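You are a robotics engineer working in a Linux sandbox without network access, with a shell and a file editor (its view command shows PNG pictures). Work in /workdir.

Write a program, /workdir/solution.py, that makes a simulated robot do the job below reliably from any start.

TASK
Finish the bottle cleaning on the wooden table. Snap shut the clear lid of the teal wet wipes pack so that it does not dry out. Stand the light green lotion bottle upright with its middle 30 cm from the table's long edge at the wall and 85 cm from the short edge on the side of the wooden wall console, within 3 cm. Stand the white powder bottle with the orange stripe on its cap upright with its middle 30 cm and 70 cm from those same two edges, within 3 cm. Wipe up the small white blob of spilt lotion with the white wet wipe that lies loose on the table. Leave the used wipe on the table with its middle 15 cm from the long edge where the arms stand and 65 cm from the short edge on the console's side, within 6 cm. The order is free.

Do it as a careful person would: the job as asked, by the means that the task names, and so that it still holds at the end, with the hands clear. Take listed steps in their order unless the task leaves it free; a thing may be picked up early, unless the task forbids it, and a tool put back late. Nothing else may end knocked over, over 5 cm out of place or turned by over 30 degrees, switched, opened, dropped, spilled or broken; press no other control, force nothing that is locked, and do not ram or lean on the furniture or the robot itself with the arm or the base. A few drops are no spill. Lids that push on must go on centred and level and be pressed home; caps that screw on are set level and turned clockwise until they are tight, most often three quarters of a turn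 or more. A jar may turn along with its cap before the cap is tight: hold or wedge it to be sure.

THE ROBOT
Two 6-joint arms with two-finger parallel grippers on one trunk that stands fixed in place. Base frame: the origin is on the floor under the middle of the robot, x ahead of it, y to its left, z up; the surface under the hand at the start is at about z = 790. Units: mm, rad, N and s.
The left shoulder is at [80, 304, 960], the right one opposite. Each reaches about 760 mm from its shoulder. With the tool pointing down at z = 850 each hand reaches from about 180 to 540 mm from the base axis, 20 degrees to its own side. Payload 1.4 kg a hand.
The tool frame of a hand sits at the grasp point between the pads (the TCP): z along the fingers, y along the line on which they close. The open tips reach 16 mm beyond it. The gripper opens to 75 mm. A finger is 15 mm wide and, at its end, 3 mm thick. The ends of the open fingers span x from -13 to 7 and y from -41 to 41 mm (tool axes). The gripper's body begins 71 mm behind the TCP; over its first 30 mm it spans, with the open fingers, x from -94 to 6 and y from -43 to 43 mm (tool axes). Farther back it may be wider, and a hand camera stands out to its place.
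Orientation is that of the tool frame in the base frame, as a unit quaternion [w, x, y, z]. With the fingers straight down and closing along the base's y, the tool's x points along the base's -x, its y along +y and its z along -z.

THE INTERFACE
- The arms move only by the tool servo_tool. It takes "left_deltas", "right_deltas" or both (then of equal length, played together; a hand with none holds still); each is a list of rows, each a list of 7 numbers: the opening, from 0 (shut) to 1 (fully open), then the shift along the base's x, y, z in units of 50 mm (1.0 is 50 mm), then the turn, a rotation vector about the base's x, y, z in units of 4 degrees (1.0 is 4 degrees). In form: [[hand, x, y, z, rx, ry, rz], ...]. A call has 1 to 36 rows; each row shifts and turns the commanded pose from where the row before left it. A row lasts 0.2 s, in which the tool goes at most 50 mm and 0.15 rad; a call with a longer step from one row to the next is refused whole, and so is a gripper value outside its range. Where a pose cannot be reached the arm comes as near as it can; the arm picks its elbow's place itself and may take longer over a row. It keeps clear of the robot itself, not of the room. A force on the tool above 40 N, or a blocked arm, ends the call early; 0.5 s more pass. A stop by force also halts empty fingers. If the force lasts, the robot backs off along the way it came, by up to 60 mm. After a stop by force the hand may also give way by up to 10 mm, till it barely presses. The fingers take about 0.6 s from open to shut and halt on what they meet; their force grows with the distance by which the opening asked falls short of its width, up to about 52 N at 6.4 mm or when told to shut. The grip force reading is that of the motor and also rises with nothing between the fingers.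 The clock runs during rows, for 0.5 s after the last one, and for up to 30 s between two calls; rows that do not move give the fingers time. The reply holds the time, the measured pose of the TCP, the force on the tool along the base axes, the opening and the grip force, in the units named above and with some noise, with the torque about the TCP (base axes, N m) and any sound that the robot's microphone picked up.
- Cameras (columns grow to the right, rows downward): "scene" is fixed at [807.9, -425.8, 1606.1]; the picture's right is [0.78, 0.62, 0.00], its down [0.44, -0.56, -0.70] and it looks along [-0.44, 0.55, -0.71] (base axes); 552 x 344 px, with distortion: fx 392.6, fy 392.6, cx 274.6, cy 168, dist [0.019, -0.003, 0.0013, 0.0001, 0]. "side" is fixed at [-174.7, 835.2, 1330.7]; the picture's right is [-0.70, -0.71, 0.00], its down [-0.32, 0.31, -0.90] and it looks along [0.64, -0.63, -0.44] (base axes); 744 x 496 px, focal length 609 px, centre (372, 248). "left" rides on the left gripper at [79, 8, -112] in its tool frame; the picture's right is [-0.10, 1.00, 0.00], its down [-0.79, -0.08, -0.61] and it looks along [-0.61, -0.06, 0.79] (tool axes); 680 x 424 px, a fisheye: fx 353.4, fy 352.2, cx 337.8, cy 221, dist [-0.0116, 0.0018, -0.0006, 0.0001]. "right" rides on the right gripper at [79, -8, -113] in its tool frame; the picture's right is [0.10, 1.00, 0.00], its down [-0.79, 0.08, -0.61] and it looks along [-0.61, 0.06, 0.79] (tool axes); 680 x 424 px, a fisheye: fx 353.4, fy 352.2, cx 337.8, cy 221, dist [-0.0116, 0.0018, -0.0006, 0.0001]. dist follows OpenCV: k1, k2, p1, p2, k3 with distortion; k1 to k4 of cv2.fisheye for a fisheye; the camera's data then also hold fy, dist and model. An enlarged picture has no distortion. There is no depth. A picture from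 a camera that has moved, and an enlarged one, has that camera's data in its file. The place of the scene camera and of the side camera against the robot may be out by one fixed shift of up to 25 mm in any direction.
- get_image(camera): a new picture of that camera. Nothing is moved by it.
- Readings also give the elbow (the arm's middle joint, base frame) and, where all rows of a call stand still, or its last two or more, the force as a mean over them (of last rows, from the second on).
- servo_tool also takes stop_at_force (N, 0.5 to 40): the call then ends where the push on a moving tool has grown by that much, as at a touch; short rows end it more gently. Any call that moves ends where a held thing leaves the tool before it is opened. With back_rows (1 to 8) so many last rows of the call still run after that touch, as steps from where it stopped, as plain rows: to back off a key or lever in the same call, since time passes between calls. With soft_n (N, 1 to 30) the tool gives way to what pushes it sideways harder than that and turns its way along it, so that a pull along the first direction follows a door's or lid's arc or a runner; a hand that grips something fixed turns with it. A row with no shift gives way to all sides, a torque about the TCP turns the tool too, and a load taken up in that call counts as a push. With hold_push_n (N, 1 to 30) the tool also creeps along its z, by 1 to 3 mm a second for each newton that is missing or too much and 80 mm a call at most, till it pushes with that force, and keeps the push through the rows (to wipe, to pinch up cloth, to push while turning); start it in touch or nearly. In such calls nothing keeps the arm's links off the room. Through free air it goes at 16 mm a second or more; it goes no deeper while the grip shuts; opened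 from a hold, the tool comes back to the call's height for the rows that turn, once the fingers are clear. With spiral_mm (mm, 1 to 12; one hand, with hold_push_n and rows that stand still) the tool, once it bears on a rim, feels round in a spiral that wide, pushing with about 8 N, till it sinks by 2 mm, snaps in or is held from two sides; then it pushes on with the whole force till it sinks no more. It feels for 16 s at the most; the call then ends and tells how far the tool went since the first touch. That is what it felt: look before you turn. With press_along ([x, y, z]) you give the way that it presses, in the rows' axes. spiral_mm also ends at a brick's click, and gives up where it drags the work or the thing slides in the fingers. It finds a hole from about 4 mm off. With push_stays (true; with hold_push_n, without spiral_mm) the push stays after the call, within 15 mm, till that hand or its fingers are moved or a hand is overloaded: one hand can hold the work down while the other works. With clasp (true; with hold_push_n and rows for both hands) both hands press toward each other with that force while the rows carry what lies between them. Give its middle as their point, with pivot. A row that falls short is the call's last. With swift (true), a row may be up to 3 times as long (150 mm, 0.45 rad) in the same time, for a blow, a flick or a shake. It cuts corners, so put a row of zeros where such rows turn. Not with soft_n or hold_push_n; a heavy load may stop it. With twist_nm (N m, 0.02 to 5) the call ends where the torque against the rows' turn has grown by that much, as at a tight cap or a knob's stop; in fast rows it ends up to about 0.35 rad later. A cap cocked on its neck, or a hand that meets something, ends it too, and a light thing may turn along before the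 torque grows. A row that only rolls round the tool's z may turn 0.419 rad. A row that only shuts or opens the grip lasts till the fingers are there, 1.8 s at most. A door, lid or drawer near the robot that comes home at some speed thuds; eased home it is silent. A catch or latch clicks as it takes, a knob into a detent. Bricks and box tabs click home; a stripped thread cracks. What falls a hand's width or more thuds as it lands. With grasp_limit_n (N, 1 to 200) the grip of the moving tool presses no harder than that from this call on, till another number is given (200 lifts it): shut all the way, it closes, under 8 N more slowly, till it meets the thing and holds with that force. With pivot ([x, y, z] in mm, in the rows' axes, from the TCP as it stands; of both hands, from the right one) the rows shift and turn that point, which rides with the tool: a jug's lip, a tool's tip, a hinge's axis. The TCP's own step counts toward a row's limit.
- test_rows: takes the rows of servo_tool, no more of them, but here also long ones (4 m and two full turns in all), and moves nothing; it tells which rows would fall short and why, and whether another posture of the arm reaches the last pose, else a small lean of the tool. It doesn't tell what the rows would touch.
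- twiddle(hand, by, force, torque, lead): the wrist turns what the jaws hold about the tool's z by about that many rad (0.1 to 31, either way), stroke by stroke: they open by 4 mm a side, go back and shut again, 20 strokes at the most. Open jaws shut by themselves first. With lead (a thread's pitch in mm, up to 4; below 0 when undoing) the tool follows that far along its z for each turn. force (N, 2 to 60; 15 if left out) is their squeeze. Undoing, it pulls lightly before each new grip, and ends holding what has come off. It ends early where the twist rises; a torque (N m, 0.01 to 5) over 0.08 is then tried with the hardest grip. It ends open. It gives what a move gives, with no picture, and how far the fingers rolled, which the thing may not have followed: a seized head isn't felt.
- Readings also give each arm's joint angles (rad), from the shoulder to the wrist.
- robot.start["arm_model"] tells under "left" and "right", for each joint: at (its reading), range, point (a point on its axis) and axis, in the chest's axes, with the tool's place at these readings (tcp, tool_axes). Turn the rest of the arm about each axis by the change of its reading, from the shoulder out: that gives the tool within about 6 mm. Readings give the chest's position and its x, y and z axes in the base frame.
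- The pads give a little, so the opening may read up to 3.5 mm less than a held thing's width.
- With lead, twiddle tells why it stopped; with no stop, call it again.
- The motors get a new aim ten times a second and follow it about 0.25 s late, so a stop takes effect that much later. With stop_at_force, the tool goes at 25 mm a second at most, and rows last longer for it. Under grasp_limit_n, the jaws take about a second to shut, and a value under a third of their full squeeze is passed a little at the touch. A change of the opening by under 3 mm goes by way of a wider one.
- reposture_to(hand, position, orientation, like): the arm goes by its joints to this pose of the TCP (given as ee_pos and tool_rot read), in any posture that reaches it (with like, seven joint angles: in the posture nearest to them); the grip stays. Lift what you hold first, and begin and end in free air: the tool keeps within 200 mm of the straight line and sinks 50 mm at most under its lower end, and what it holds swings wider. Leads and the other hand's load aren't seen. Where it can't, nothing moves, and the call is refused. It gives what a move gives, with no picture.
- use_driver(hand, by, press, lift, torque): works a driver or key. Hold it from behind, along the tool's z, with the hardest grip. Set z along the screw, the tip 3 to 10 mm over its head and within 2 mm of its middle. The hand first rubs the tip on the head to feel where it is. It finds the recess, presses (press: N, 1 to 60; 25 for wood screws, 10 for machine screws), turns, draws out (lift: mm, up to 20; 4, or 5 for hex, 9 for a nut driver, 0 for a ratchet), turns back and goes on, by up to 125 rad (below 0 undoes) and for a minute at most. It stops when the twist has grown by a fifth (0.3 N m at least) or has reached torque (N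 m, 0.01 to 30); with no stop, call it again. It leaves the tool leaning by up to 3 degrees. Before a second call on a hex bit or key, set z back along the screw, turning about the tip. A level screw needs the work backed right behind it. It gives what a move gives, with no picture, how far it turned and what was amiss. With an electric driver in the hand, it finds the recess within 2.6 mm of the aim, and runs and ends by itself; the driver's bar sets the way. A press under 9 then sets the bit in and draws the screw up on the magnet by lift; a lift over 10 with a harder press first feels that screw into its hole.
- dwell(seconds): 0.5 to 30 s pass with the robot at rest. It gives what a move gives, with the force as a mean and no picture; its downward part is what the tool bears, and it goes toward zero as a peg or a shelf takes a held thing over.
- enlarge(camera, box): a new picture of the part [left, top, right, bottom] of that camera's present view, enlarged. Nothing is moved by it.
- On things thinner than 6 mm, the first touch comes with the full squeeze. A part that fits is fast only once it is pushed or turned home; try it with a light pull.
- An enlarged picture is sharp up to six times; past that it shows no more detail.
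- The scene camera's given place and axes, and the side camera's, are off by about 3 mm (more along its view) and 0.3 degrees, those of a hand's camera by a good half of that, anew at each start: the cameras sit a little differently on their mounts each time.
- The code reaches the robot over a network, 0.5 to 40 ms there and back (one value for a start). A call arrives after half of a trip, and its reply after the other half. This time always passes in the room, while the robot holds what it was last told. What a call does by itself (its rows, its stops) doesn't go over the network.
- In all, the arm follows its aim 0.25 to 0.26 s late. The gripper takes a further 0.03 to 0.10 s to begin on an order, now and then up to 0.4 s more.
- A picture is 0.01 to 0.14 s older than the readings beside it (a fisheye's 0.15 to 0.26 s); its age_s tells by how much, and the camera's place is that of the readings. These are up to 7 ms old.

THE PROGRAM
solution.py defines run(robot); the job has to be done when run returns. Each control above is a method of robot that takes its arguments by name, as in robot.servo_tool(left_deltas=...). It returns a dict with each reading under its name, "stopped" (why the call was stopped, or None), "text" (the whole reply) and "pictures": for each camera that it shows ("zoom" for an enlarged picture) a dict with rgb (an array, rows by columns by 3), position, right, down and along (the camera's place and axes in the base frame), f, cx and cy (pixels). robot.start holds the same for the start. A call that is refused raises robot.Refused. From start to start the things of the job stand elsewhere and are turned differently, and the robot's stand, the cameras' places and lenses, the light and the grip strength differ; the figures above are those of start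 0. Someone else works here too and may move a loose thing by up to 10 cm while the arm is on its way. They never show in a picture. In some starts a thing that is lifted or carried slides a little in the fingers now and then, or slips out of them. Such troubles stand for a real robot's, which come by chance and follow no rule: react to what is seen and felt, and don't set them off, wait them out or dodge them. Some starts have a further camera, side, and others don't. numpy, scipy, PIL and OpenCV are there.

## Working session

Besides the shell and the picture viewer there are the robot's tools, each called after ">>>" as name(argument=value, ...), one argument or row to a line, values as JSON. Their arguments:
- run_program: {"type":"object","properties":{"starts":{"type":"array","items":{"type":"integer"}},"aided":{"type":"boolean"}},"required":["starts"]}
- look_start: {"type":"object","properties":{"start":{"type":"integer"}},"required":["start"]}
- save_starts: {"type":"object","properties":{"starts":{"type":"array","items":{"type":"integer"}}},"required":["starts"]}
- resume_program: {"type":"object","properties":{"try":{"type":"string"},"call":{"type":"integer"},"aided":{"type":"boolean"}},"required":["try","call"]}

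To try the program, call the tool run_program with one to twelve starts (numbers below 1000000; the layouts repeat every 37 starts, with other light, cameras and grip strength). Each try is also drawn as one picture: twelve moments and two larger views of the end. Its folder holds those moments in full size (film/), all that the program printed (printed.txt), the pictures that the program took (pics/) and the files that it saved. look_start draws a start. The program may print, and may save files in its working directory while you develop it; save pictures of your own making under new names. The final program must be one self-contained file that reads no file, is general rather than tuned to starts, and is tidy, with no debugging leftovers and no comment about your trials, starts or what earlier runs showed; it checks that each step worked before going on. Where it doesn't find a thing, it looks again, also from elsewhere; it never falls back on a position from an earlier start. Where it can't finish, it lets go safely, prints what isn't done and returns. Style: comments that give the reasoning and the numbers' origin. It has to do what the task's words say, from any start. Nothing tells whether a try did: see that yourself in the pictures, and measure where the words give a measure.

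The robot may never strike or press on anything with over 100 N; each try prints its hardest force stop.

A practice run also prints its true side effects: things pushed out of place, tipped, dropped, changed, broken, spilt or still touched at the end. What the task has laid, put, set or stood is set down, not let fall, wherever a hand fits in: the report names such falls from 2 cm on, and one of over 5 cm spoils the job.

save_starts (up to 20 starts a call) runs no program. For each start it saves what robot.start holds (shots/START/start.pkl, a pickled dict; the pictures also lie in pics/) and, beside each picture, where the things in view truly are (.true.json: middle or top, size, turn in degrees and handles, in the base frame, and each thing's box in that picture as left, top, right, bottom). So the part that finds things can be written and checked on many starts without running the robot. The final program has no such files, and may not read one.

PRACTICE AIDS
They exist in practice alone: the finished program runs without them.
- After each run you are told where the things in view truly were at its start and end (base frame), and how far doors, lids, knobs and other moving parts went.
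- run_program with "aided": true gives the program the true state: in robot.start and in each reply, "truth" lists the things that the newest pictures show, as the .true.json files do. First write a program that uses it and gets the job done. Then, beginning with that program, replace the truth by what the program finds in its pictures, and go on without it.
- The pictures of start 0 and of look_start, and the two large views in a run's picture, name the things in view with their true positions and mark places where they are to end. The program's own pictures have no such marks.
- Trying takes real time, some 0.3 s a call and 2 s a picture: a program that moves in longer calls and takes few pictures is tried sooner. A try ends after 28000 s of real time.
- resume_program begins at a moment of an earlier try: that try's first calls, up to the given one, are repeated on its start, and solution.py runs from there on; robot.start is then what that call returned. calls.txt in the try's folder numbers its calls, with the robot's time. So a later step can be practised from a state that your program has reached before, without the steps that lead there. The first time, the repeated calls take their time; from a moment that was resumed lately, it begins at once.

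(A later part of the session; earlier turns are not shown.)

>>> run_program(
  starts=[1,3,5,7,9,24,53,64,100,217,1030,40011],
  aided=true,
)

```text
start 1: the program ran to its end; ended at 518 s after 272 calls; force stops 0; side effects: none; picture: runs/022_start1/film.png
truly, at the start (base frame, mm): wipes lid middle [489.0, -471.0, 845.0], turned to 163.2 degrees (shut 0.0, open 172.0); lotion bottle middle [577.0, 136.0, 877.0], turned -90.0 degrees; wooden table top [650.0, 150.0, 790.0], turned -90.0 degrees; powder bottle middle [660.0, 77.0, 863.0], turned -90.0 degrees; wet wipe middle [374.0, -166.0, 794.0], its own corners [[313.0, -141.0, 793.0], [433.0, -154.0, 790.0], [438.0, -114.0, 790.0], [328.0, -125.0, 790.0]], 49% lying open; flip lid middle [577.0, 136.0, 969.0], turned to -0.0 degrees (shut 0.0, open 150.0); wet wipes pack middle [497.0, -408.0, 812.0], turned -7.0 degrees; bottle cap middle [660.0, 77.0, 940.0], turned -90.0 degrees
truly, at the end (base frame, mm): wipes lid middle [497.0, -407.0, 837.0], turned to -0.0 degrees (shut 0.0, open 172.0); lotion bottle middle [744.0, 251.0, 877.0], turned -9.0 degrees; wooden table top [650.0, 150.0, 790.0], turned -90.0 degrees; powder bottle middle [757.0, 98.0, 863.0], turned -16.0 degrees; wet wipe middle [400.0, 56.0, 798.0], its own corners [[362.0, 55.0, 790.0], [431.0, 87.0, 791.0], [399.0, 88.0, 794.0], [362.0, 63.0, 790.0]], 23% lying open; wet wipes pack middle [497.0, -408.0, 812.0], turned -7.0 degrees
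truly, parts that move: wipes lid turns from 0 (shut) to 172 (open) degrees: 163.2 at the start, -0 to 163.2 on the way, -0 at the end; flip lid turns from 0 (shut) to 150 (open) degrees: -0 at the start, -0 to -0 on the way, -0 at the end
Done.

start 3: the program ran to its end; ended at 408 s after 207 calls; force stops 0; side effects: none; picture: runs/022_start3/film.png
truly, at the start (base frame, mm): wipes lid middle [489.0, -321.0, 845.0], turned to 163.2 degrees (shut 0.0, open 172.0); lotion bottle middle [291.0, 506.0, 877.0], turned -90.0 degrees; wooden table top [650.0, 300.0, 790.0], turned -90.0 degrees; powder bottle middle [434.0, 539.0, 863.0], turned -90.0 degrees; wet wipe middle [374.0, -16.0, 794.0], its own corners [[313.0, 9.0, 793.0], [433.0, -4.0, 790.0], [438.0, 36.0, 790.0], [328.0, 25.0, 790.0]], 49% lying open; flip lid middle [291.0, 506.0, 969.0], turned to -0.0 degrees (shut 0.0, open 150.0); wet wipes pack middle [497.0, -258.0, 812.0], turned -7.0 degrees; bottle cap middle [434.0, 539.0, 940.0], turned -90.0 degrees
truly, at the end (base frame, mm): wipes lid middle [497.0, -257.0, 837.0], turned to -0.0 degrees (shut 0.0, open 172.0); lotion bottle middle [744.0, 399.0, 877.0], turned -172.0 degrees; wooden table top [650.0, 300.0, 790.0], turned -90.0 degrees; powder bottle middle [746.0, 250.0, 863.0], turned 175.0 degrees; wet wipe middle [391.0, 192.0, 797.0], its own corners [[367.0, 230.0, 790.0], [410.0, 190.0, 790.0], [443.0, 179.0, 790.0], [376.0, 240.0, 790.0]], 30% lying open; wet wipes pack middle [497.0, -258.0, 812.0], turned -7.0 degrees
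truly, parts that move: wipes lid turns from 0 (shut) to 172 (open) degrees: 163.2 at the start, -0 to 163.2 on the way, -0 at the end; flip lid turns from 0 (shut) to 150 (open) degrees: -0 at the start, -0 to -0 on the way, -0 at the end
Done.

start 5: the program ran to its end; ended at 391 s after 204 calls; force stops 0; side effects: none; picture: runs/022_start5/film.png
truly, at the start (base frame, mm): wipes lid middle [439.0, -271.0, 845.0], turned to 163.2 degrees (shut 0.0, open 172.0); lotion bottle middle [357.0, 494.0, 877.0], turned -90.0 degrees; wooden table top [600.0, 350.0, 790.0], turned -90.0 degrees; powder bottle middle [438.0, 473.0, 863.0], turned -90.0 degrees; wet wipe middle [324.0, 34.0, 794.0], its own corners [[263.0, 59.0, 793.0], [383.0, 46.0, 790.0], [388.0, 86.0, 790.0], [278.0, 75.0, 790.0]], 49% lying open; flip lid middle [357.0, 494.0, 969.0], turned to -0.0 degrees (shut 0.0, open 150.0); bottle cap middle [438.0, 473.0, 940.0], turned -90.0 degrees; wet wipes pack middle [447.0, -208.0, 812.0], turned -7.0 degrees
truly, at the end (base frame, mm): wipes lid middle [447.0, -206.0, 837.0], turned to -0.0 degrees (shut 0.0, open 172.0); lotion bottle middle [693.0, 450.0, 877.0], turned -143.0 degrees; wooden table top [600.0, 350.0, 790.0], turned -90.0 degrees; powder bottle middle [694.0, 299.0, 863.0], turned -158.0 degrees; wet wipe middle [345.0, 250.0, 796.0], its own corners [[321.0, 287.0, 790.0], [382.0, 243.0, 796.0], [388.0, 269.0, 790.0], [329.0, 284.0, 790.0]], 30% lying open; wet wipes pack middle [447.0, -208.0, 812.0], turned -7.0 degrees; flip lid middle [693.0, 450.0, 969.0], turned to -0.0 degrees (shut 0.0, open 150.0)
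truly, parts that move: wipes lid turns from 0 (shut) to 172 (open) degrees: 163.2 at the start, -0 to 163.2 on the way, -0 at the end; flip lid turns from 0 (shut) to 150 (open) degrees: -0 at the start, -0 to -0 on the way, -0 at the end
Done.

start 7: the program did not end by itself; ended at 4344 s after 1861 calls; force stops 0; side effects: wipe is still touched; picture: runs/022_start7/film.png
truly, at the start (base frame, mm): wipes lid middle [439.0, -471.0, 845.0], turned to 163.2 degrees (shut 0.0, open 172.0); lotion bottle middle [425.0, 343.0, 877.0], turned -90.0 degrees; wooden table top [600.0, 150.0, 790.0], turned -90.0 degrees; powder bottle middle [592.0, 370.0, 863.0], turned -90.0 degrees; wet wipe middle [324.0, -166.0, 794.0], its own corners [[263.0, -141.0, 793.0], [383.0, -154.0, 790.0], [388.0, -114.0, 790.0], [278.0, -125.0, 790.0]], 49% lying open; wet wipes pack middle [447.0, -408.0, 812.0], turned -7.0 degrees; flip lid middle [425.0, 343.0, 969.0], turned to -0.0 degrees (shut 0.0, open 150.0)
truly, at the end (base frame, mm): wipes lid middle [447.0, -407.0, 837.0], turned to -0.0 degrees (shut 0.0, open 172.0); lotion bottle middle [702.0, 250.0, 877.0], turned -174.0 degrees; wooden table top [600.0, 150.0, 790.0], turned -90.0 degrees; powder bottle middle [699.0, 97.0, 863.0], turned 169.0 degrees; wet wipe middle [369.0, 54.0, 865.0], its own corners [[348.0, 33.0, 851.0], [390.0, 84.0, 854.0], [391.0, 90.0, 851.0], [344.0, 50.0, 847.0]], 14% lying open; bottle cap middle [699.0, 97.0, 940.0], turned 169.0 degrees; flip lid middle [702.0, 250.0, 969.0], turned to -0.0 degrees (shut 0.0, open 150.0)
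truly, parts that move: wipes lid turns from 0 (shut) to 172 (open) degrees: 163.2 at the start, -0 to 163.2 on the way, -0 at the end; flip lid turns from 0 (shut) to 150 (open) degrees: -0 at the start, -0 to -0 on the way, -0 at the end
no hand can get at the wipe

start 9: the program ran to its end; ended at 1982 s after 861 calls; force stops 0; side effects: none; picture: runs/022_start9/film.png
truly, at the start (base frame, mm): wipes lid middle [439.0, -371.0, 845.0], turned to 163.2 degrees (shut 0.0, open 172.0); lotion bottle middle [357.0, 353.0, 877.0], turned -90.0 degrees; wooden table top [600.0, 250.0, 790.0], turned -90.0 degrees; powder bottle middle [404.0, 247.0, 863.0], turned -90.0 degrees; wet wipe middle [324.0, -66.0, 794.0], its own corners [[263.0, -41.0, 793.0], [383.0, -54.0, 790.0], [388.0, -14.0, 790.0], [278.0, -25.0, 790.0]], 49% lying open; bottle cap middle [404.0, 247.0, 940.0], turned -90.0 degrees; flip lid middle [357.0, 353.0, 969.0], turned to -0.0 degrees (shut 0.0, open 150.0); wet wipes pack middle [447.0, -308.0, 812.0], turned -7.0 degrees
truly, at the end (base frame, mm): wipes lid middle [447.0, -307.0, 837.0], turned to -0.0 degrees (shut 0.0, open 172.0); lotion bottle middle [706.0, 358.0, 877.0], turned -179.0 degrees; wooden table top [600.0, 250.0, 790.0], turned -90.0 degrees; powder bottle middle [693.0, 198.0, 863.0], turned -168.0 degrees; wet wipe middle [348.0, 150.0, 802.0], its own corners [[348.0, 157.0, 797.0], [370.0, 141.0, 791.0], [379.0, 137.0, 798.0], [346.0, 156.0, 795.0]], 14% lying open; wet wipes pack middle [447.0, -308.0, 812.0], turned -7.0 degrees
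truly, parts that move: wipes lid turns from 0 (shut) to 172 (open) degrees: 163.2 at the start, -0 to 163.2 on the way, -0 at the end; flip lid turns from 0 (shut) to 150 (open) degrees: -0 at the start, -0 to 0.3 on the way, -0 at the end
no hand can get at the wipe
no hand can get at the wipe
no hand can get at the wipe
Not done: the wet wipe is not in its place; the spilt lotion is not wiped up

start 24: the program ran to its end; ended at 431 s after 222 calls; force stops 0; side effects: none; picture: runs/022_start24/film.png
truly, at the start (base frame, mm): wipes lid middle [439.0, -371.0, 845.0], turned to 163.2 degrees (shut 0.0, open 172.0); lotion bottle middle [331.0, 414.0, 877.0], turned -90.0 degrees; wooden table top [600.0, 250.0, 790.0], turned -90.0 degrees; powder bottle middle [395.0, 377.0, 863.0], turned -90.0 degrees; wet wipe middle [324.0, -66.0, 794.0], its own corners [[263.0, -41.0, 793.0], [383.0, -54.0, 790.0], [388.0, -14.0, 790.0], [278.0, -25.0, 790.0]], 49% lying open; wet wipes pack middle [447.0, -308.0, 812.0], turned -7.0 degrees; bottle cap middle [395.0, 377.0, 940.0], turned -90.0 degrees; flip lid middle [331.0, 414.0, 969.0], turned to -0.0 degrees (shut 0.0, open 150.0)
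truly, at the end (base frame, mm): wipes lid middle [447.0, -307.0, 837.0], turned to -0.0 degrees (shut 0.0, open 172.0); lotion bottle middle [704.0, 353.0, 877.0], turned -151.0 degrees; wooden table top [600.0, 250.0, 790.0], turned -90.0 degrees; powder bottle middle [699.0, 199.0, 863.0], turned -174.0 degrees; wet wipe middle [349.0, 147.0, 796.0], its own corners [[320.0, 176.0, 799.0], [371.0, 132.0, 791.0], [393.0, 154.0, 792.0], [353.0, 188.0, 790.0]], 30% lying open; wet wipes pack middle [447.0, -308.0, 812.0], turned -7.0 degrees; flip lid middle [704.0, 353.0, 969.0], turned to -0.0 degrees (shut 0.0, open 150.0)
truly, parts that move: wipes lid turns from 0 (shut) to 172 (open) degrees: 163.2 at the start, -0 to 163.2 on the way, -0 at the end; flip lid turns from 0 (shut) to 150 (open) degrees: -0 at the start, -0 to -0 on the way, -0 at the end
Done.

start 53: the program ran to its end; ended at 932 s after 421 calls; force stops 0; side effects: none; picture: runs/022_start53/film.png
truly, at the start (base frame, mm): wipes lid middle [439.0, -421.0, 845.0], turned to 163.2 degrees (shut 0.0, open 172.0); lotion bottle middle [418.0, 278.0, 877.0], turned -90.0 degrees; wooden table top [600.0, 200.0, 790.0], turned -90.0 degrees; powder bottle middle [547.0, 206.0, 863.0], turned -90.0 degrees; wet wipe middle [324.0, -116.0, 794.0], its own corners [[263.0, -91.0, 793.0], [383.0, -104.0, 790.0], [388.0, -64.0, 790.0], [278.0, -75.0, 790.0]], 49% lying open; flip lid middle [418.0, 278.0, 969.0], turned to -0.0 degrees (shut 0.0, open 150.0); wet wipes pack middle [447.0, -358.0, 812.0], turned -7.0 degrees; bottle cap middle [547.0, 206.0, 940.0], turned -90.0 degrees
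truly, at the end (base frame, mm): wipes lid middle [447.0, -357.0, 837.0], turned to -0.0 degrees (shut 0.0, open 172.0); lotion bottle middle [696.0, 301.0, 877.0], turned -4.0 degrees; wooden table top [600.0, 200.0, 790.0], turned -90.0 degrees; powder bottle middle [693.0, 154.0, 863.0], turned -8.0 degrees; wet wipe middle [348.0, 102.0, 801.0], its own corners [[312.0, 139.0, 798.0], [388.0, 74.0, 794.0], [389.0, 82.0, 790.0], [327.0, 133.0, 790.0]], 16% lying open; wet wipes pack middle [447.0, -358.0, 812.0], turned -7.0 degrees
truly, parts that move: wipes lid turns from 0 (shut) to 172 (open) degrees: 163.2 at the start, -0 to 163.2 on the way, -0 at the end; flip lid turns from 0 (shut) to 150 (open) degrees: -0 at the start, -0 to -0 on the way, -0 at the end
Done.

start 64: the program ran to its end; ended at 1170 s after 675 calls; force stops 0; side effects: none; picture: runs/022_start64/film.png
truly, at the start (base frame, mm): wipes lid middle [489.0, -521.0, 845.0], turned to 163.2 degrees (shut 0.0, open 172.0); lotion bottle middle [472.0, 12.0, 877.0], turned -90.0 degrees; wooden table top [650.0, 100.0, 790.0], turned -90.0 degrees; powder bottle middle [520.0, 124.0, 863.0], turned -90.0 degrees; wet wipe middle [374.0, -216.0, 794.0], its own corners [[313.0, -191.0, 793.0], [433.0, -204.0, 790.0], [438.0, -164.0, 790.0], [328.0, -175.0, 790.0]], 49% lying open; flip lid middle [472.0, 12.0, 969.0], turned to -0.0 degrees (shut 0.0, open 150.0); bottle cap middle [520.0, 124.0, 940.0], turned -90.0 degrees; wet wipes pack middle [497.0, -458.0, 812.0], turned -7.0 degrees
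truly, at the end (base frame, mm): wipes lid middle [490.0, -454.0, 837.0], turned to -0.0 degrees (shut 0.0, open 172.0); lotion bottle middle [747.0, 196.0, 877.0], turned -9.0 degrees; wooden table top [650.0, 100.0, 790.0], turned -90.0 degrees; powder bottle middle [745.0, 49.0, 863.0], turned -19.0 degrees; wet wipe middle [401.0, -2.0, 797.0], its own corners [[376.0, 8.0, 790.0], [436.0, 25.0, 791.0], [427.0, 41.0, 790.0], [367.0, 23.0, 790.0]], 26% lying open; wet wipes pack middle [490.0, -455.0, 812.0], turned -8.0 degrees
truly, parts that move: wipes lid turns from 0 (shut) to 172 (open) degrees: 163.2 at the start, -0 to 163.2 on the way, -0 at the end; flip lid turns from 0 (shut) to 150 (open) degrees: -0 at the start, -0 to -0 on the way, -0 at the end
the lid does not catch
the lid does not catch
the lid does not catch
Not done: the lid of the wipes pack is not shut

start 100: the program ran to its end; ended at 1092 s after 584 calls; force stops 0; side effects: none; picture: runs/022_start100/film.png
truly, at the start (base frame, mm): wipes lid middle [489.0, -421.0, 845.0], turned to 163.2 degrees (shut 0.0, open 172.0); lotion bottle middle [429.0, 87.0, 877.0], turned -90.0 degrees; wooden table top [650.0, 200.0, 790.0], turned -90.0 degrees; powder bottle middle [489.0, 36.0, 863.0], turned -90.0 degrees; wet wipe middle [374.0, -116.0, 794.0], its own corners [[313.0, -91.0, 793.0], [433.0, -104.0, 790.0], [438.0, -64.0, 790.0], [328.0, -75.0, 790.0]], 49% lying open; flip lid middle [429.0, 87.0, 969.0], turned to -0.0 degrees (shut 0.0, open 150.0); bottle cap middle [489.0, 36.0, 940.0], turned -90.0 degrees; wet wipes pack middle [497.0, -358.0, 812.0], turned -7.0 degrees
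truly, at the end (base frame, mm): wipes lid middle [497.0, -357.0, 837.0], turned to -0.0 degrees (shut 0.0, open 172.0); lotion bottle middle [752.0, 300.0, 877.0], turned -5.0 degrees; wooden table top [650.0, 200.0, 790.0], turned -90.0 degrees; powder bottle middle [748.0, 152.0, 863.0], turned -9.0 degrees; wet wipe middle [416.0, 84.0, 797.0], its own corners [[454.0, 44.0, 790.0], [465.0, 73.0, 796.0], [416.0, 129.0, 799.0], [365.0, 109.0, 790.0]], 32% lying open; wet wipes pack middle [497.0, -358.0, 812.0], turned -7.0 degrees
truly, parts that move: wipes lid turns from 0 (shut) to 172 (open) degrees: 163.2 at the start, -0 to 163.2 on the way, -0 at the end; flip lid turns from 0 (shut) to 150 (open) degrees: -0 at the start, -0 to -0 on the way, -0 at the end
Done.

start 217: the program did not end by itself; ended at 4795 s after 2332 calls; force stops 0; side effects: wipe is still touched; picture: runs/022_start217/film.png
truly, at the start (base frame, mm): wipes lid middle [439.0, -471.0, 845.0], turned to 163.2 degrees (shut 0.0, open 172.0); lotion bottle middle [392.0, 403.0, 877.0], turned -90.0 degrees; wooden table top [600.0, 150.0, 790.0], turned -90.0 degrees; powder bottle middle [512.0, 423.0, 863.0], turned -90.0 degrees; wet wipe middle [324.0, -166.0, 794.0], its own corners [[263.0, -141.0, 793.0], [383.0, -154.0, 790.0], [388.0, -114.0, 790.0], [278.0, -125.0, 790.0]], 49% lying open; wet wipes pack middle [447.0, -408.0, 812.0], turned -7.0 degrees; flip lid middle [392.0, 403.0, 969.0], turned to -0.0 degrees (shut 0.0, open 150.0); bottle cap middle [512.0, 423.0, 940.0], turned -90.0 degrees
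truly, at the end (base frame, mm): wipes lid middle [447.0, -407.0, 837.0], turned to -0.0 degrees (shut 0.0, open 172.0); lotion bottle middle [701.0, 251.0, 877.0], turned 179.0 degrees; wooden table top [600.0, 150.0, 790.0], turned -90.0 degrees; powder bottle middle [696.0, 102.0, 863.0], turned 174.0 degrees; wet wipe middle [428.0, 327.0, 1043.0], its own corners [[400.0, 357.0, 1000.0], [454.0, 301.0, 1049.0], [468.0, 311.0, 1048.0], [426.0, 336.0, 1025.0]], 12% lying open; flip lid middle [701.0, 251.0, 969.0], turned to -0.0 degrees (shut 0.0, open 150.0); wet wipes pack middle [447.0, -408.0, 812.0], turned -7.0 degrees; bottle cap middle [696.0, 102.0, 940.0], turned 174.0 degrees; nail brush middle [700.0, 470.0, 807.0], turned -20.0 degrees
truly, parts that move: wipes lid turns from 0 (shut) to 172 (open) degrees: 163.2 at the start, -0 to 163.2 on the way, -0 at the end; flip lid turns from 0 (shut) to 150 (open) degrees: -0 at the start, -0 to -0 on the way, -0 at the end
no hand can get at the wipe

start 1030: the program ran to its end; ended at 427 s after 222 calls; force stops 0; side effects: none; picture: runs/022_start1030/film.png
truly, at the start (base frame, mm): wipes lid middle [439.0, -471.0, 845.0], turned to 163.2 degrees (shut 0.0, open 172.0); lotion bottle middle [381.0, 144.0, 877.0], turned -90.0 degrees; wooden table top [600.0, 150.0, 790.0], turned -90.0 degrees; powder bottle middle [490.0, 199.0, 863.0], turned -90.0 degrees; wet wipe middle [324.0, -166.0, 794.0], its own corners [[263.0, -141.0, 793.0], [383.0, -154.0, 790.0], [388.0, -114.0, 790.0], [278.0, -125.0, 790.0]], 49% lying open; flip lid middle [381.0, 144.0, 969.0], turned to -0.0 degrees (shut 0.0, open 150.0); bottle cap middle [490.0, 199.0, 940.0], turned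 -90.0 degrees; wet wipes pack middle [447.0, -408.0, 812.0], turned -7.0 degrees
truly, at the end (base frame, mm): wipes lid middle [447.0, -407.0, 837.0], turned to -0.0 degrees (shut 0.0, open 172.0); lotion bottle middle [700.0, 251.0, 877.0], turned -29.0 degrees; wooden table top [600.0, 150.0, 790.0], turned -90.0 degrees; powder bottle middle [700.0, 100.0, 863.0], turned -32.0 degrees; wet wipe middle [349.0, 52.0, 798.0], its own corners [[322.0, 51.0, 790.0], [383.0, 85.0, 795.0], [369.0, 78.0, 793.0], [314.0, 50.0, 795.0]], 23% lying open; wet wipes pack middle [447.0, -408.0, 812.0], turned -7.0 degrees
truly, parts that move: wipes lid turns from 0 (shut) to 172 (open) degrees: 163.2 at the start, -0 to 163.2 on the way, -0 at the end; flip lid turns from 0 (shut) to 150 (open) degrees: -0 at the start, -0 to -0 on the way, -0 at the end
Done.

start 40011: the program ran to its end; ended at 464 s after 230 calls; force stops 0; side effects: none; picture: runs/022_start40011/film.png
truly, at the start (base frame, mm): wipes lid middle [489.0, -321.0, 845.0], turned to 163.2 degrees (shut 0.0, open 172.0); lotion bottle middle [324.0, 402.0, 877.0], turned -90.0 degrees; wooden table top [650.0, 300.0, 790.0], turned -90.0 degrees; powder bottle middle [440.0, 460.0, 863.0], turned -90.0 degrees; wet wipe middle [374.0, -16.0, 794.0], its own corners [[313.0, 9.0, 793.0], [433.0, -4.0, 790.0], [438.0, 36.0, 790.0], [328.0, 25.0, 790.0]], 49% lying open; flip lid middle [324.0, 402.0, 969.0], turned to -0.0 degrees (shut 0.0, open 150.0); bottle cap middle [440.0, 460.0, 940.0], turned -90.0 degrees; wet wipes pack middle [497.0, -258.0, 812.0], turned -7.0 degrees
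truly, at the end (base frame, mm): wipes lid middle [497.0, -257.0, 837.0], turned to -0.0 degrees (shut 0.0, open 172.0); lotion bottle middle [746.0, 403.0, 877.0], turned -167.0 degrees; wooden table top [650.0, 300.0, 790.0], turned -90.0 degrees; powder bottle middle [746.0, 251.0, 863.0], turned 179.0 degrees; wet wipe middle [395.0, 198.0, 797.0], its own corners [[352.0, 223.0, 794.0], [413.0, 191.0, 790.0], [430.0, 231.0, 790.0], [374.0, 222.0, 790.0]], 27% lying open; wet wipes pack middle [497.0, -258.0, 812.0], turned -7.0 degrees
truly, parts that move: wipes lid turns from 0 (shut) to 172 (open) degrees: 163.2 at the start, -0 to 163.2 on the way, -0 at the end; flip lid turns from 0 (shut) to 150 (open) degrees: -0 at the start, -0 to -0 on the way, -0 at the end
Done.
```

```bash
cd /workdir; ls -l --time-style=full-iso runs/022*/dev.txt | awk '{print $6,$7,$9}'; for s in 1 9; do echo == $s; grep -v -E 'holds True|^     ' runs/022_start$s/dev.txt | cut -c1-170 | head -48; done
```

```text
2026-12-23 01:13:11.742863999 runs/022_start1/dev.txt
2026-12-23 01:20:08.494879231 runs/022_start100/dev.txt
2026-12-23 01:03:01.254841686 runs/022_start1030/dev.txt
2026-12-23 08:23:59.979808731 runs/022_start217/dev.txt
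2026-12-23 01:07:14.518850942 runs/022_start24/dev.txt
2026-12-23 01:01:22.634838081 runs/022_start3/dev.txt
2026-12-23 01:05:11.366846441 runs/022_start40011/dev.txt
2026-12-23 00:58:44.182832290 runs/022_start5/dev.txt
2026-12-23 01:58:00.406962267 runs/022_start53/dev.txt
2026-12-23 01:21:15.462881678 runs/022_start64/dev.txt
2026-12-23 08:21:06.491802390 runs/022_start7/dev.txt
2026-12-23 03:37:43.651180950 runs/022_start9/dev.txt
== 1
[63 80s] survey 16 goals [array([733.8, 253.4]), array([735.1, 103.4]), array([389.6,  50.4])] [650.0, 150.0, 790.0] lid 165
    blocks []
[68 115s] still wipes pack [ 486.3 -407.8] -6 true [497.0, -408.0, 812.0] yaw -7.0 tilt 0
[80 135s]    > heard: click
[84 138s] found wipes pack [ 489.4 -409.1] -6 true [497.0, -408.0, 812.0] yaw -7.0 tilt 0 goal None lid 0 clicks 1
[93 155s] still lotion bottle [565.7 137.2] 89 true [577.0, 136.0, 877.0] yaw -90.0 tilt 0
[97 163s] gripped left lotion bottle pitch 30 in hand [10.4 12.  28. ] skew -5 tilt 0 foot 0.0 w 37.2
[105 175s] carried left lotion bottle pitch 30 in hand [ 9.1 -0.7 39.2] skew -5 tilt 1 foot 17.0 w 37.2
[112 185s] found lotion bottle [733.3 253.9] 0 true [744.0, 251.0, 877.0] yaw -9.0 tilt 0 goal [733.8 253.4] 
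[119 199s] still powder bottle [648.9  77.6] 92 true [660.0, 77.0, 863.0] yaw -90.0 tilt 0
[127 209s] gripped left powder bottle pitch 25 in hand [23.   9.7 18.2] skew 2 tilt 2 foot 0.0 w 38.6
[132 217s] carried left powder bottle pitch 25 in hand [38.   1.8 32.4] skew 0 tilt 1 foot 10.0 w 39.5
[142 232s] found powder bottle [746.4 100.4] -14 true [757.0, 98.0, 863.0] yaw -16.0 tilt 0 goal [735.1 103.4] 
[148 240s] still wet wipe [ 368.6 -159.8] -171 true [374.0, -166.0, 794.0] yaw None tilt None
[174 299s] spill False [ 19.4 -23.4] [471] 0.0
[194 348s] spill False [ 34.8 -37.5] [12, 16, 19] 0.0
[216 398s] spill False [-9.8 30.1] [14, 14] 0.0
[239 452s] spill False [-4.5 11.5] [7] 0.0
[261 501s] spill True [-4.5 11.5] [] 0.0
[271 513s] found wet wipe [390.5  56.8] -138 true [400.0, 56.0, 798.0] yaw None tilt None goal [389.6  50.4] 
== 9
[63 81s] survey 16 goals [array([704.8, 344.3]), array([704. , 194.3]), array([358.8, 146.1])] [600.0, 250.0, 790.0] lid 165
    blocks [(590, 941, 15, 15, 240), (605, 946, 10, 10, 240), (785, -3, 10, 10, 200), (780, 76, 35, 80, 240), (785, 171, 30, 25, 240), (885, 566, 10, 10, 240)]
[68 115s] still wipes pack [ 447.4 -312.1] 352 true [447.0, -308.0, 812.0] yaw -7.0 tilt 0
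[76 130s]    > heard: click
[80 134s] found wipes pack [ 451.8 -312.7] 353 true [447.0, -308.0, 812.0] yaw -7.0 tilt 0 goal None lid 0 clicks 1
[88 152s] still powder bottle [411.7 243.8] 88 true [404.0, 247.0, 863.0] yaw -90.0 tilt 0
[92 159s] gripped left powder bottle pitch 30 in hand [29.7 10.3 15.5] skew 32 tilt 1 foot 0.0 w 49.8
[97 171s] carried left powder bottle pitch 30 in hand [36.1 -0.   6.3] skew 31 tilt 1 foot 25.0 w 49.8
[108 193s] found powder bottle [701.9 193.1] 195 true [693.0, 198.0, 863.0] yaw -168.0 tilt 0 goal [704.  194.3] 
[115 213s] still lotion bottle [365.4 349.7] 87 true [357.0, 353.0, 877.0] yaw -90.0 tilt 0
[119 221s] gripped left lotion bottle pitch 30 in hand [12.6 12.  29.8] skew 13 tilt 0 foot 0.0 w 39.0
[127 234s] carried left lotion bottle pitch 29 in hand [48.8 10.2 25.7] skew -5 tilt 3 foot 0.0 w 38.8
[134 244s] found lotion bottle [714.1 352.6] 3 true [706.0, 358.0, 877.0] yaw -179.0 tilt 0 goal [704.8 344.3] 
[139 250s] still wet wipe [333.3 -62.2] -172 true [324.0, -66.0, 794.0] yaw None tilt None
[168 323s] spill False [-40.3 -18. ] [23, 481] 0.0
[187 375s] spill False [79.4 57. ] [22] 0.0
[209 432s] spill False [116.2  78.2] [3, 3, 33, 4410] 0.0
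[230 488s] spill False [115.9  77.6] [2, 2, 439, 4382] 0.001
[253 549s] spill False [115.8  77.6] [2, 5, 476, 4355] 0.002
[274 606s] spill False [116.7  79. ] [6, 10, 475, 4619] 0.0
[296 665s] spill False [116.2  78.3] [3, 6, 399, 4496] 0.002
[318 723s] spill False [116.8  79.3] [2, 14, 496, 4666] 0.001
[328 740s] found wet wipe [355.1 144.9] -172 true [346.0, 148.0, 798.0] yaw None tilt None goal [358.8 146.1] 
[333 745s] still wet wipe [355.1 144.9] -172 true [346.0, 148.0, 798.0] yaw None tilt None
[363 818s] spill False [116.1  77.9] [4, 388, 4431] 0.004
[384 875s] spill False [116.9  79.1] [4, 12, 491, 4636] 0.0
[406 935s] spill False [116.4  78.5] [2, 6, 508, 4528] 0.004
[427 992s] spill False [117.2  79.9] [2, 24, 462, 4779] 0.001
[450 1053s] spill False [117.   79.5] [2, 16, 490, 4709] 0.002
[472 1111s] spill False [117.1  79.7] [2, 21, 421, 4754] 0.001
[493 1170s] spill False [117.4  80.2] [3, 24, 375, 4840] 0.0
[514 1226s] spill False [117.   79.5] [1, 16, 416, 4704] 0.002
[524 1239s] found wet wipe [354.8 146.3] 124 true [348.0, 152.0, 799.0] yaw None tilt None goal [358.8 146.1] 
[529 1244s] still wet wipe [354.8 146.3] 124 true [348.0, 152.0, 799.0] yaw None tilt None
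[559 1316s] spill False [116.6  78.8] [2, 8, 518, 4591] 0.003
[582 1375s] spill False [116.7  79. ] [3, 13, 432, 4622] 0.001
[605 1434s] spill False [116.8  79.2] [3, 13, 437, 4658] 0.003
[625 1490s] spill False [116.6  78.8] [1, 12, 466, 4592] 0.002
[648 1549s] spill False [116.9  79.3] [2, 14, 471, 4671] 0.003
[671 1608s] spill False [116.8  79.3] [2, 13, 496, 4672] 0.003
[694 1668s] spill False [116.7  78.9] [2, 10, 487, 4602] 0.004
[716 1726s] spill False [117.1  79.8] [2, 21, 370, 4762] 0.001
[739 1769s] found wet wipe [784.1 147.7] 135 true [348.0, 150.0, 802.0] yaw None tilt None goal [358.8 146.1] 
[800 1848s] survey 16 goals [array([707.6, 341.6]), array([706. , 191.6]), array([359.5, 145.2])] [600.0, 250.0, 790.0] lid 0
    blocks [(357, 136, 45, 20, 40), (347, 156, 25, 10, 40), (777, -3, 15, 10, 200), (777, 36, 35, 40, 240), (882, 561, 20, 25, 240)]
[860 1951s] survey 16 goals [array([707. , 341.8]), array([705.7, 191.8]), array([359.3, 144.9])] [600.0, 250.0, 790.0] lid 0
    blocks [(358, 136, 45, 20, 40), (348, 156, 25, 10, 40), (778, -3, 15, 10, 200), (778, 36, 35, 40, 240), (883, 561, 20, 25, 240)]
```

```bash
cd /workdir; for s in 3 5 7 24 53 64 100 217 1030 40011; do echo "== $s"; grep -E 'spill|holds False' runs/022_start$s/dev.txt | head -7 | cut -c1-90; done; ls -l runs/022*/shots.pkl | awk '{print $5/1e6,$9}'; df -h /workdir | tail -1
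```

```text
== 3
[174 330s] spill False [-10.7  22.5] [12, 13, 14] 0.0
[196 382s] spill True [-10.7  22.5] [] 0.0
== 5
[175 319s] spill False [ 8.5 10.2] [75] 0.0
[193 370s] spill True [ 8.5 10.2] [] 0.0
== 7
[171 324s] spill False [  9.5 -27.1] [4, 21, 27, 206] 0.169
[193 378s] spill False [13.2 10.8] [14, 15, 21, 573] 0.214
[213 428s] spill False [  36.  -122.1] [1, 1, 1] 0.199
[235 483s] spill False [  48.4 -159. ] [16367] 0.169
[257 536s] spill False [  55.  -175.3] [23332] 0.178
[276 592s] spill False [  59.4 -179.2] [25481] 0.149
[296 645s] spill False [  62.  -180.8] [26260] 0.167
== 24
[167 307s] spill False [-43.6 -19.4] [223, 1133] 0.0
[189 360s] spill False [-13.7  50.6] [210] 0.086
[211 413s] spill True [-13.7  50.6] [] 0.0
== 53
[173 335s] spill False [ -0.7 -38.7] [724] 0.0
[192 389s] spill False [ 0.9 38.9] [1339] 0.0
[210 436s] spill False [-13.5  80.5] [250, 289] 0.0
[229 484s] spill False [6.6 8.3] [4, 270] 0.011
[248 534s] spill False [-36.5 102.5] [4] 0.0
[279 608s] spill False [-36.5 102.5] [] 0.039
[310 677s] spill False [-36.5 102.5] [] 0.031
== 64
[338 618s] spill False [  0.4 -26.9] [464] 0.0
[357 672s] spill True [  0.4 -26.9] [] 0.0
== 100
[532 972s] spill False [-68.7 -37.5] [8, 9, 26, 182] 0.0
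[551 1021s] spill False [ -3.8 -22.7] [10] 0.0
[573 1074s] spill True [ -3.8 -22.7] [] 0.0
== 217
[165 311s] spill False [-75.1   8.6] [174, 457] 0.0
[185 361s] spill False [-117.7   60.1] [2, 204, 764] 0.0
[204 407s] spill False [-147.3   88.8] [2, 4, 188, 379] 0.024
[225 454s] spill False [-234.7   91.2] [8, 25, 175, 487] 0.089
[243 494s] spill False [-287.3  141.1] [15, 36, 157, 2254] 0.12
[261 535s] spill False [-281.3  209.6] [12, 20, 196, 2479] 0.162
[279 574s] spill False [-285.7  230.2] [16, 32, 188, 4760] 0.249
== 1030
[169 305s] spill False [  4.5 -32.3] [11, 13, 40, 440] 0.0
[191 359s] spill False [-20.2   7.7] [12, 13, 50, 355] 0.0
[211 409s] spill True [-20.2   7.7] [] 0.0
== 40011
[182 336s] spill False [ -7.6 -44.2] [9, 533] 0.0
[200 385s] spill False [ 52.9 -27.7] [8] 0.0
[219 438s] spill True [ 52.9 -27.7] [] 0.0
38.6379 runs/022_start1/shots.pkl
141.059 runs/022_start100/shots.pkl
35.7539 runs/022_start1030/shots.pkl
35.7541 runs/022_start24/shots.pkl
35.1796 runs/022_start3/shots.pkl
35.7556 runs/022_start40011/shots.pkl
35.1792 runs/022_start5/shots.pkl
62.6061 runs/022_start53/shots.pkl
139.296 runs/022_start64/shots.pkl
113.326 runs/022_start9/shots.pkl
/dev/vda        252G  4.7G   77G   6% /
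```

```bash
cd /workdir && grep -h -E 'MOVED|!!|holds False|   >' runs/022_start*/dev.txt | grep -v 'heard: click' | cut -c1-200 | head -40; for s in 64 100; do echo == $s; grep -v -E 'holds True|^     |spill' runs/022_start$s/dev.txt | cut -c1-170 | head -34; done
```

```text
[142 239s] MOVED wipes pack [ 495.3 -360.7] 353 true [497.0, -358.0, 812.0] yaw -7.0 tilt 0
[156 255s] MOVED wipes pack [ 495.3 -360.7] 353 true [497.0, -358.0, 812.0] yaw -7.0 tilt 0
[185 314s] MOVED lotion bottle [434.2  83.9] 91 true [429.0, 87.0, 877.0] yaw -90.0 tilt 0
[196 335s] MOVED lotion bottle [434.1  83.9] 91 true [429.0, 87.0, 877.0] yaw -90.0 tilt 0
[207 358s] MOVED lotion bottle [434.3  84.1] 91 true [429.0, 87.0, 877.0] yaw -90.0 tilt 0
[219 381s] MOVED lotion bottle [434.1  83.7] 90 true [429.0, 87.0, 877.0] yaw -90.0 tilt 0
[231 404s] MOVED lotion bottle [434.4  83.5] 91 true [429.0, 87.0, 877.0] yaw -90.0 tilt 0
[243 428s] MOVED lotion bottle [434.8  83.3] 92 true [429.0, 87.0, 877.0] yaw -90.0 tilt 0
[257 454s] MOVED lotion bottle [434.9  83.3] 90 true [429.0, 87.0, 877.0] yaw -90.0 tilt 0
[270 478s] MOVED lotion bottle [434.5  83.5] 90 true [429.0, 87.0, 877.0] yaw -90.0 tilt 0
[284 503s] MOVED lotion bottle [434.3  83.9] 90 true [429.0, 87.0, 877.0] yaw -90.0 tilt 0
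[295 525s] MOVED lotion bottle [434.4  83.3] 91 true [429.0, 87.0, 877.0] yaw -90.0 tilt 0
[308 551s] MOVED wet wipe [ 382.3 -111.2] -171 true [374.0, -116.0, 794.0] yaw None tilt None
[321 577s] MOVED wet wipe [ 382.3 -111.2] -171 true [374.0, -116.0, 794.0] yaw None tilt None
[334 603s] MOVED wet wipe [ 382.3 -111.2] -171 true [374.0, -116.0, 794.0] yaw None tilt None
[347 629s] MOVED wet wipe [ 382.3 -111.2] -171 true [374.0, -116.0, 794.0] yaw None tilt None
[360 656s] MOVED wet wipe [ 382.3 -111.2] -171 true [374.0, -116.0, 794.0] yaw None tilt None
[373 682s] MOVED wet wipe [ 382.3 -111.2] -171 true [374.0, -116.0, 794.0] yaw None tilt None
[1257 2601s] MOVED wet wipe [843.9 174.2] 121 true [354.0, 53.0, 801.0] yaw None tilt None
[142 252s]    > left hand out of reach, approached as far as the arm can: row 1 (row 1: the arm can't take that pose from this posture; short by 0.0 mm and 0.052 rad)
[165 272s] MOVED powder bottle [516.7 117.6] 88 true [520.0, 124.0, 863.0] yaw -90.0 tilt 0
[186 316s] MOVED powder bottle [516.7 117.6] 88 true [520.0, 124.0, 863.0] yaw -90.0 tilt 0
[205 356s] MOVED powder bottle [516.7 117.6] 88 true [520.0, 124.0, 863.0] yaw -90.0 tilt 0
[224 397s] MOVED powder bottle [516.7 117.6] 88 true [520.0, 124.0, 863.0] yaw -90.0 tilt 0
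[240 430s] MOVED powder bottle [516.7 117.6] 88 true [520.0, 124.0, 863.0] yaw -90.0 tilt 0
[1335 3131s] MOVED wet wipe [762.1 132.9] 174 true [365.0, 55.0, 802.0] yaw None tilt None
== 64
[64 82s] survey 16 goals [array([744.7, 188.5]), array([743.4,  38.5]), array([396.9,  -8.5])] [650.0, 100.0, 790.0] lid 165
    blocks [(886, -222, 15, 75, 240), (886, -127, 15, 30, 240), (911, -222, 20, 75, 240), (906, -127, 15, 30, 240), (921, 422, 10, 10, 240)]
[69 116s] still wipes pack [ 484.5 -466.1] 353 true [497.0, -458.0, 812.0] yaw -7.0 tilt 0
[79 134s]    > heard: click
[83 137s] found wipes pack [ 489.3 -467. ] 173 true [497.0, -458.0, 812.0] yaw -7.0 tilt 0 goal None lid 90 clicks 1
[89 146s] still wipes pack [ 489.3 -467. ] 173 true [497.0, -458.0, 812.0] yaw -7.0 tilt 0
[102 167s] found wipes pack [ 487.3 -465.2] 172 true [496.0, -457.0, 812.0] yaw -7.0 tilt 0 goal None lid 0 clicks 1
[107 172s] still wipes pack [ 487.3 -465.2] 172 true [496.0, -457.0, 812.0] yaw -7.0 tilt 0
[117 191s] found wipes pack [ 487.3 -466.5] 172 true [496.0, -457.0, 812.0] yaw -7.0 tilt 0 goal None lid 0 clicks 1
[122 195s] still wipes pack [ 487.3 -466.5] 172 true [496.0, -457.0, 812.0] yaw -7.0 tilt 0
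[133 214s] found wipes pack [ 486.9 -466.6] 172 true [496.0, -457.0, 812.0] yaw -7.0 tilt 0 goal None lid 0 clicks 1
[138 219s] still wipes pack [ 486.9 -466.6] 172 true [496.0, -457.0, 812.0] yaw -7.0 tilt 0
[148 237s] found wipes pack [ 486.7 -466.4] 172 true [495.0, -457.0, 812.0] yaw -7.0 tilt 0 goal None lid 0 clicks 1
[165 272s] found wipes pack [ 484.8 -467.2] 172 true [495.0, -457.0, 812.0] yaw -7.0 tilt 0 goal None lid 120 clicks 1
[165 272s] MOVED powder bottle [516.7 117.6] 88 true [520.0, 124.0, 863.0] yaw -90.0 tilt 0
[186 316s] found wipes pack [ 483.4 -467.8] 172 true [495.0, -457.0, 812.0] yaw -7.0 tilt 0 goal None lid 0 clicks 1
[186 316s] MOVED powder bottle [516.7 117.6] 88 true [520.0, 124.0, 863.0] yaw -90.0 tilt 0
[205 356s] found wipes pack [ 482.7 -467.3] 172 true [495.0, -457.0, 812.0] yaw -7.0 tilt 0 goal None lid 0 clicks 1
[205 356s] MOVED powder bottle [516.7 117.6] 88 true [520.0, 124.0, 863.0] yaw -90.0 tilt 0
[224 397s] found wipes pack [ 483.2 -467.1] 172 true [495.0, -457.0, 812.0] yaw -7.0 tilt 0 goal None lid 0 clicks 1
[224 397s] MOVED powder bottle [516.7 117.6] 88 true [520.0, 124.0, 863.0] yaw -90.0 tilt 0
[240 430s] found wipes pack [ 485.  -467.1] 172 true [495.0, -457.0, 812.0] yaw -7.0 tilt 0 goal None lid 120 clicks 1
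[240 430s] MOVED powder bottle [516.7 117.6] 88 true [520.0, 124.0, 863.0] yaw -90.0 tilt 0
[250 454s] still powder bottle [516.7 117.6] 88 true [520.0, 124.0, 863.0] yaw -90.0 tilt 0
[258 465s] gripped left powder bottle pitch 15 in hand [33.1  1.6  2.3] skew 2 tilt 0 foot 0.0 w 38.9
[264 478s] carried left powder bottle pitch 15 in hand [32.8 10.4  6.9] skew 2 tilt 1 foot 26.0 w 38.9
[274 495s] found powder bottle [742.6  41.2] -20 true [745.0, 49.0, 863.0] yaw -19.0 tilt 0 goal [743.4  38.5] 
[280 507s] still lotion bottle [466.9   5.3] 89 true [472.0, 12.0, 877.0] yaw -90.0 tilt 0
[286 516s] gripped left lotion bottle pitch 25 in hand [18.5  2.9 11.9] skew 1 tilt 0 foot 0.0 w 37.4
[292 526s] carried left lotion bottle pitch 25 in hand [16.2  6.9 17.7] skew 0 tilt 0 foot 24.0 w 37.4
[302 542s] found lotion bottle [745.6 188.6] 170 true [747.0, 196.0, 877.0] yaw -9.0 tilt 0 goal [744.7 188.5] 
[308 551s] still wet wipe [ 370.8 -215.2] -170 true [374.0, -216.0, 794.0] yaw None tilt None
[367 684s] found wet wipe [395.  -8.] -148 true [401.0, -2.0, 797.0] yaw None tilt None goal [396.9  -8.5] 
[428 762s] survey 16 goals [array([744.7, 185.6]), array([742.6,  35.6]), array([396.9,  -9.5])] [650.0, 100.0, 790.0] lid 0
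== 100
[122 185s] survey 16 goals [array([755.6, 297. ]), array([754.8, 147.1]), array([406.5,  98.9])] [650.0, 200.0, 790.0] lid 165
    blocks [(888, -165, 15, 25, 240), (893, -95, 10, 55, 240), (908, -165, 15, 25, 240), (908, -130, 15, 20, 220)]
[136 232s] found lotion bottle [430.2  81.4] 86 true [429.0, 87.0, 877.0] yaw -90.0 tilt 0 goal [755.6 297. ] 
[142 239s] found powder bottle [495.7  31.5] 84 true [489.0, 36.0, 863.0] yaw -90.0 tilt 0 goal [754.8 147.1] 
[142 239s] MOVED wipes pack [ 495.3 -360.7] 353 true [497.0, -358.0, 812.0] yaw -7.0 tilt 0
[153 253s] found lotion bottle [425.5  78.1] 92 true [429.0, 87.0, 877.0] yaw -90.0 tilt 0 goal [755.6 297. ] 
[156 255s] found powder bottle [485.1  28.3] 86 true [489.0, 36.0, 863.0] yaw -90.0 tilt 0 goal [754.8 147.1] 
[156 255s] MOVED wipes pack [ 495.3 -360.7] 353 true [497.0, -358.0, 812.0] yaw -7.0 tilt 0
[161 262s] still wipes pack [ 495.3 -360.7] 353 true [497.0, -358.0, 812.0] yaw -7.0 tilt 0
[167 276s]    > heard: click
[171 279s] found wipes pack [ 491.7 -354.2] 352 true [497.0, -358.0, 812.0] yaw -7.0 tilt 0 goal None lid 0 clicks 1
[185 314s] found lotion bottle [434.2  83.9] 91 true [429.0, 87.0, 877.0] yaw -90.0 tilt 0 goal [755.6 297. ] 
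[185 314s] MOVED lotion bottle [434.2  83.9] 91 true [429.0, 87.0, 877.0] yaw -90.0 tilt 0
[196 335s] found lotion bottle [434.1  83.9] 91 true [429.0, 87.0, 877.0] yaw -90.0 tilt 0 goal [755.6 297. ] 
[196 335s] MOVED lotion bottle [434.1  83.9] 91 true [429.0, 87.0, 877.0] yaw -90.0 tilt 0
[207 358s] found lotion bottle [434.3  84.1] 91 true [429.0, 87.0, 877.0] yaw -90.0 tilt 0 goal [755.6 297. ] 
[207 358s] MOVED lotion bottle [434.3  84.1] 91 true [429.0, 87.0, 877.0] yaw -90.0 tilt 0
[219 381s] found lotion bottle [434.1  83.7] 90 true [429.0, 87.0, 877.0] yaw -90.0 tilt 0 goal [755.6 297. ] 
[219 381s] MOVED lotion bottle [434.1  83.7] 90 true [429.0, 87.0, 877.0] yaw -90.0 tilt 0
[231 404s] found lotion bottle [434.4  83.5] 91 true [429.0, 87.0, 877.0] yaw -90.0 tilt 0 goal [755.6 297. ] 
[231 404s] MOVED lotion bottle [434.4  83.5] 91 true [429.0, 87.0, 877.0] yaw -90.0 tilt 0
[243 428s] found lotion bottle [434.8  83.3] 92 true [429.0, 87.0, 877.0] yaw -90.0 tilt 0 goal [755.6 297. ] 
[243 428s] MOVED lotion bottle [434.8  83.3] 92 true [429.0, 87.0, 877.0] yaw -90.0 tilt 0
[257 454s] found lotion bottle [434.9  83.3] 90 true [429.0, 87.0, 877.0] yaw -90.0 tilt 0 goal [755.6 297. ] 
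[257 454s] MOVED lotion bottle [434.9  83.3] 90 true [429.0, 87.0, 877.0] yaw -90.0 tilt 0
[270 478s] found lotion bottle [434.5  83.5] 90 true [429.0, 87.0, 877.0] yaw -90.0 tilt 0 goal [755.6 297. ] 
[270 478s] MOVED lotion bottle [434.5  83.5] 90 true [429.0, 87.0, 877.0] yaw -90.0 tilt 0
[284 503s] found lotion bottle [434.3  83.9] 90 true [429.0, 87.0, 877.0] yaw -90.0 tilt 0 goal [755.6 297. ] 
[284 503s] MOVED lotion bottle [434.3  83.9] 90 true [429.0, 87.0, 877.0] yaw -90.0 tilt 0
[295 525s] found lotion bottle [434.4  83.3] 91 true [429.0, 87.0, 877.0] yaw -90.0 tilt 0 goal [755.6 297. ] 
[295 525s] MOVED lotion bottle [434.4  83.3] 91 true [429.0, 87.0, 877.0] yaw -90.0 tilt 0
[308 551s] found lotion bottle [434.7  84.8] 87 true [429.0, 87.0, 877.0] yaw -90.0 tilt 0 goal [755.6 297. ] 
[308 551s] MOVED wet wipe [ 382.3 -111.2] -171 true [374.0, -116.0, 794.0] yaw None tilt None
[321 577s] found lotion bottle [434.5  84.6] 88 true [429.0, 87.0, 877.0] yaw -90.0 tilt 0 goal [755.6 297. ] 
```

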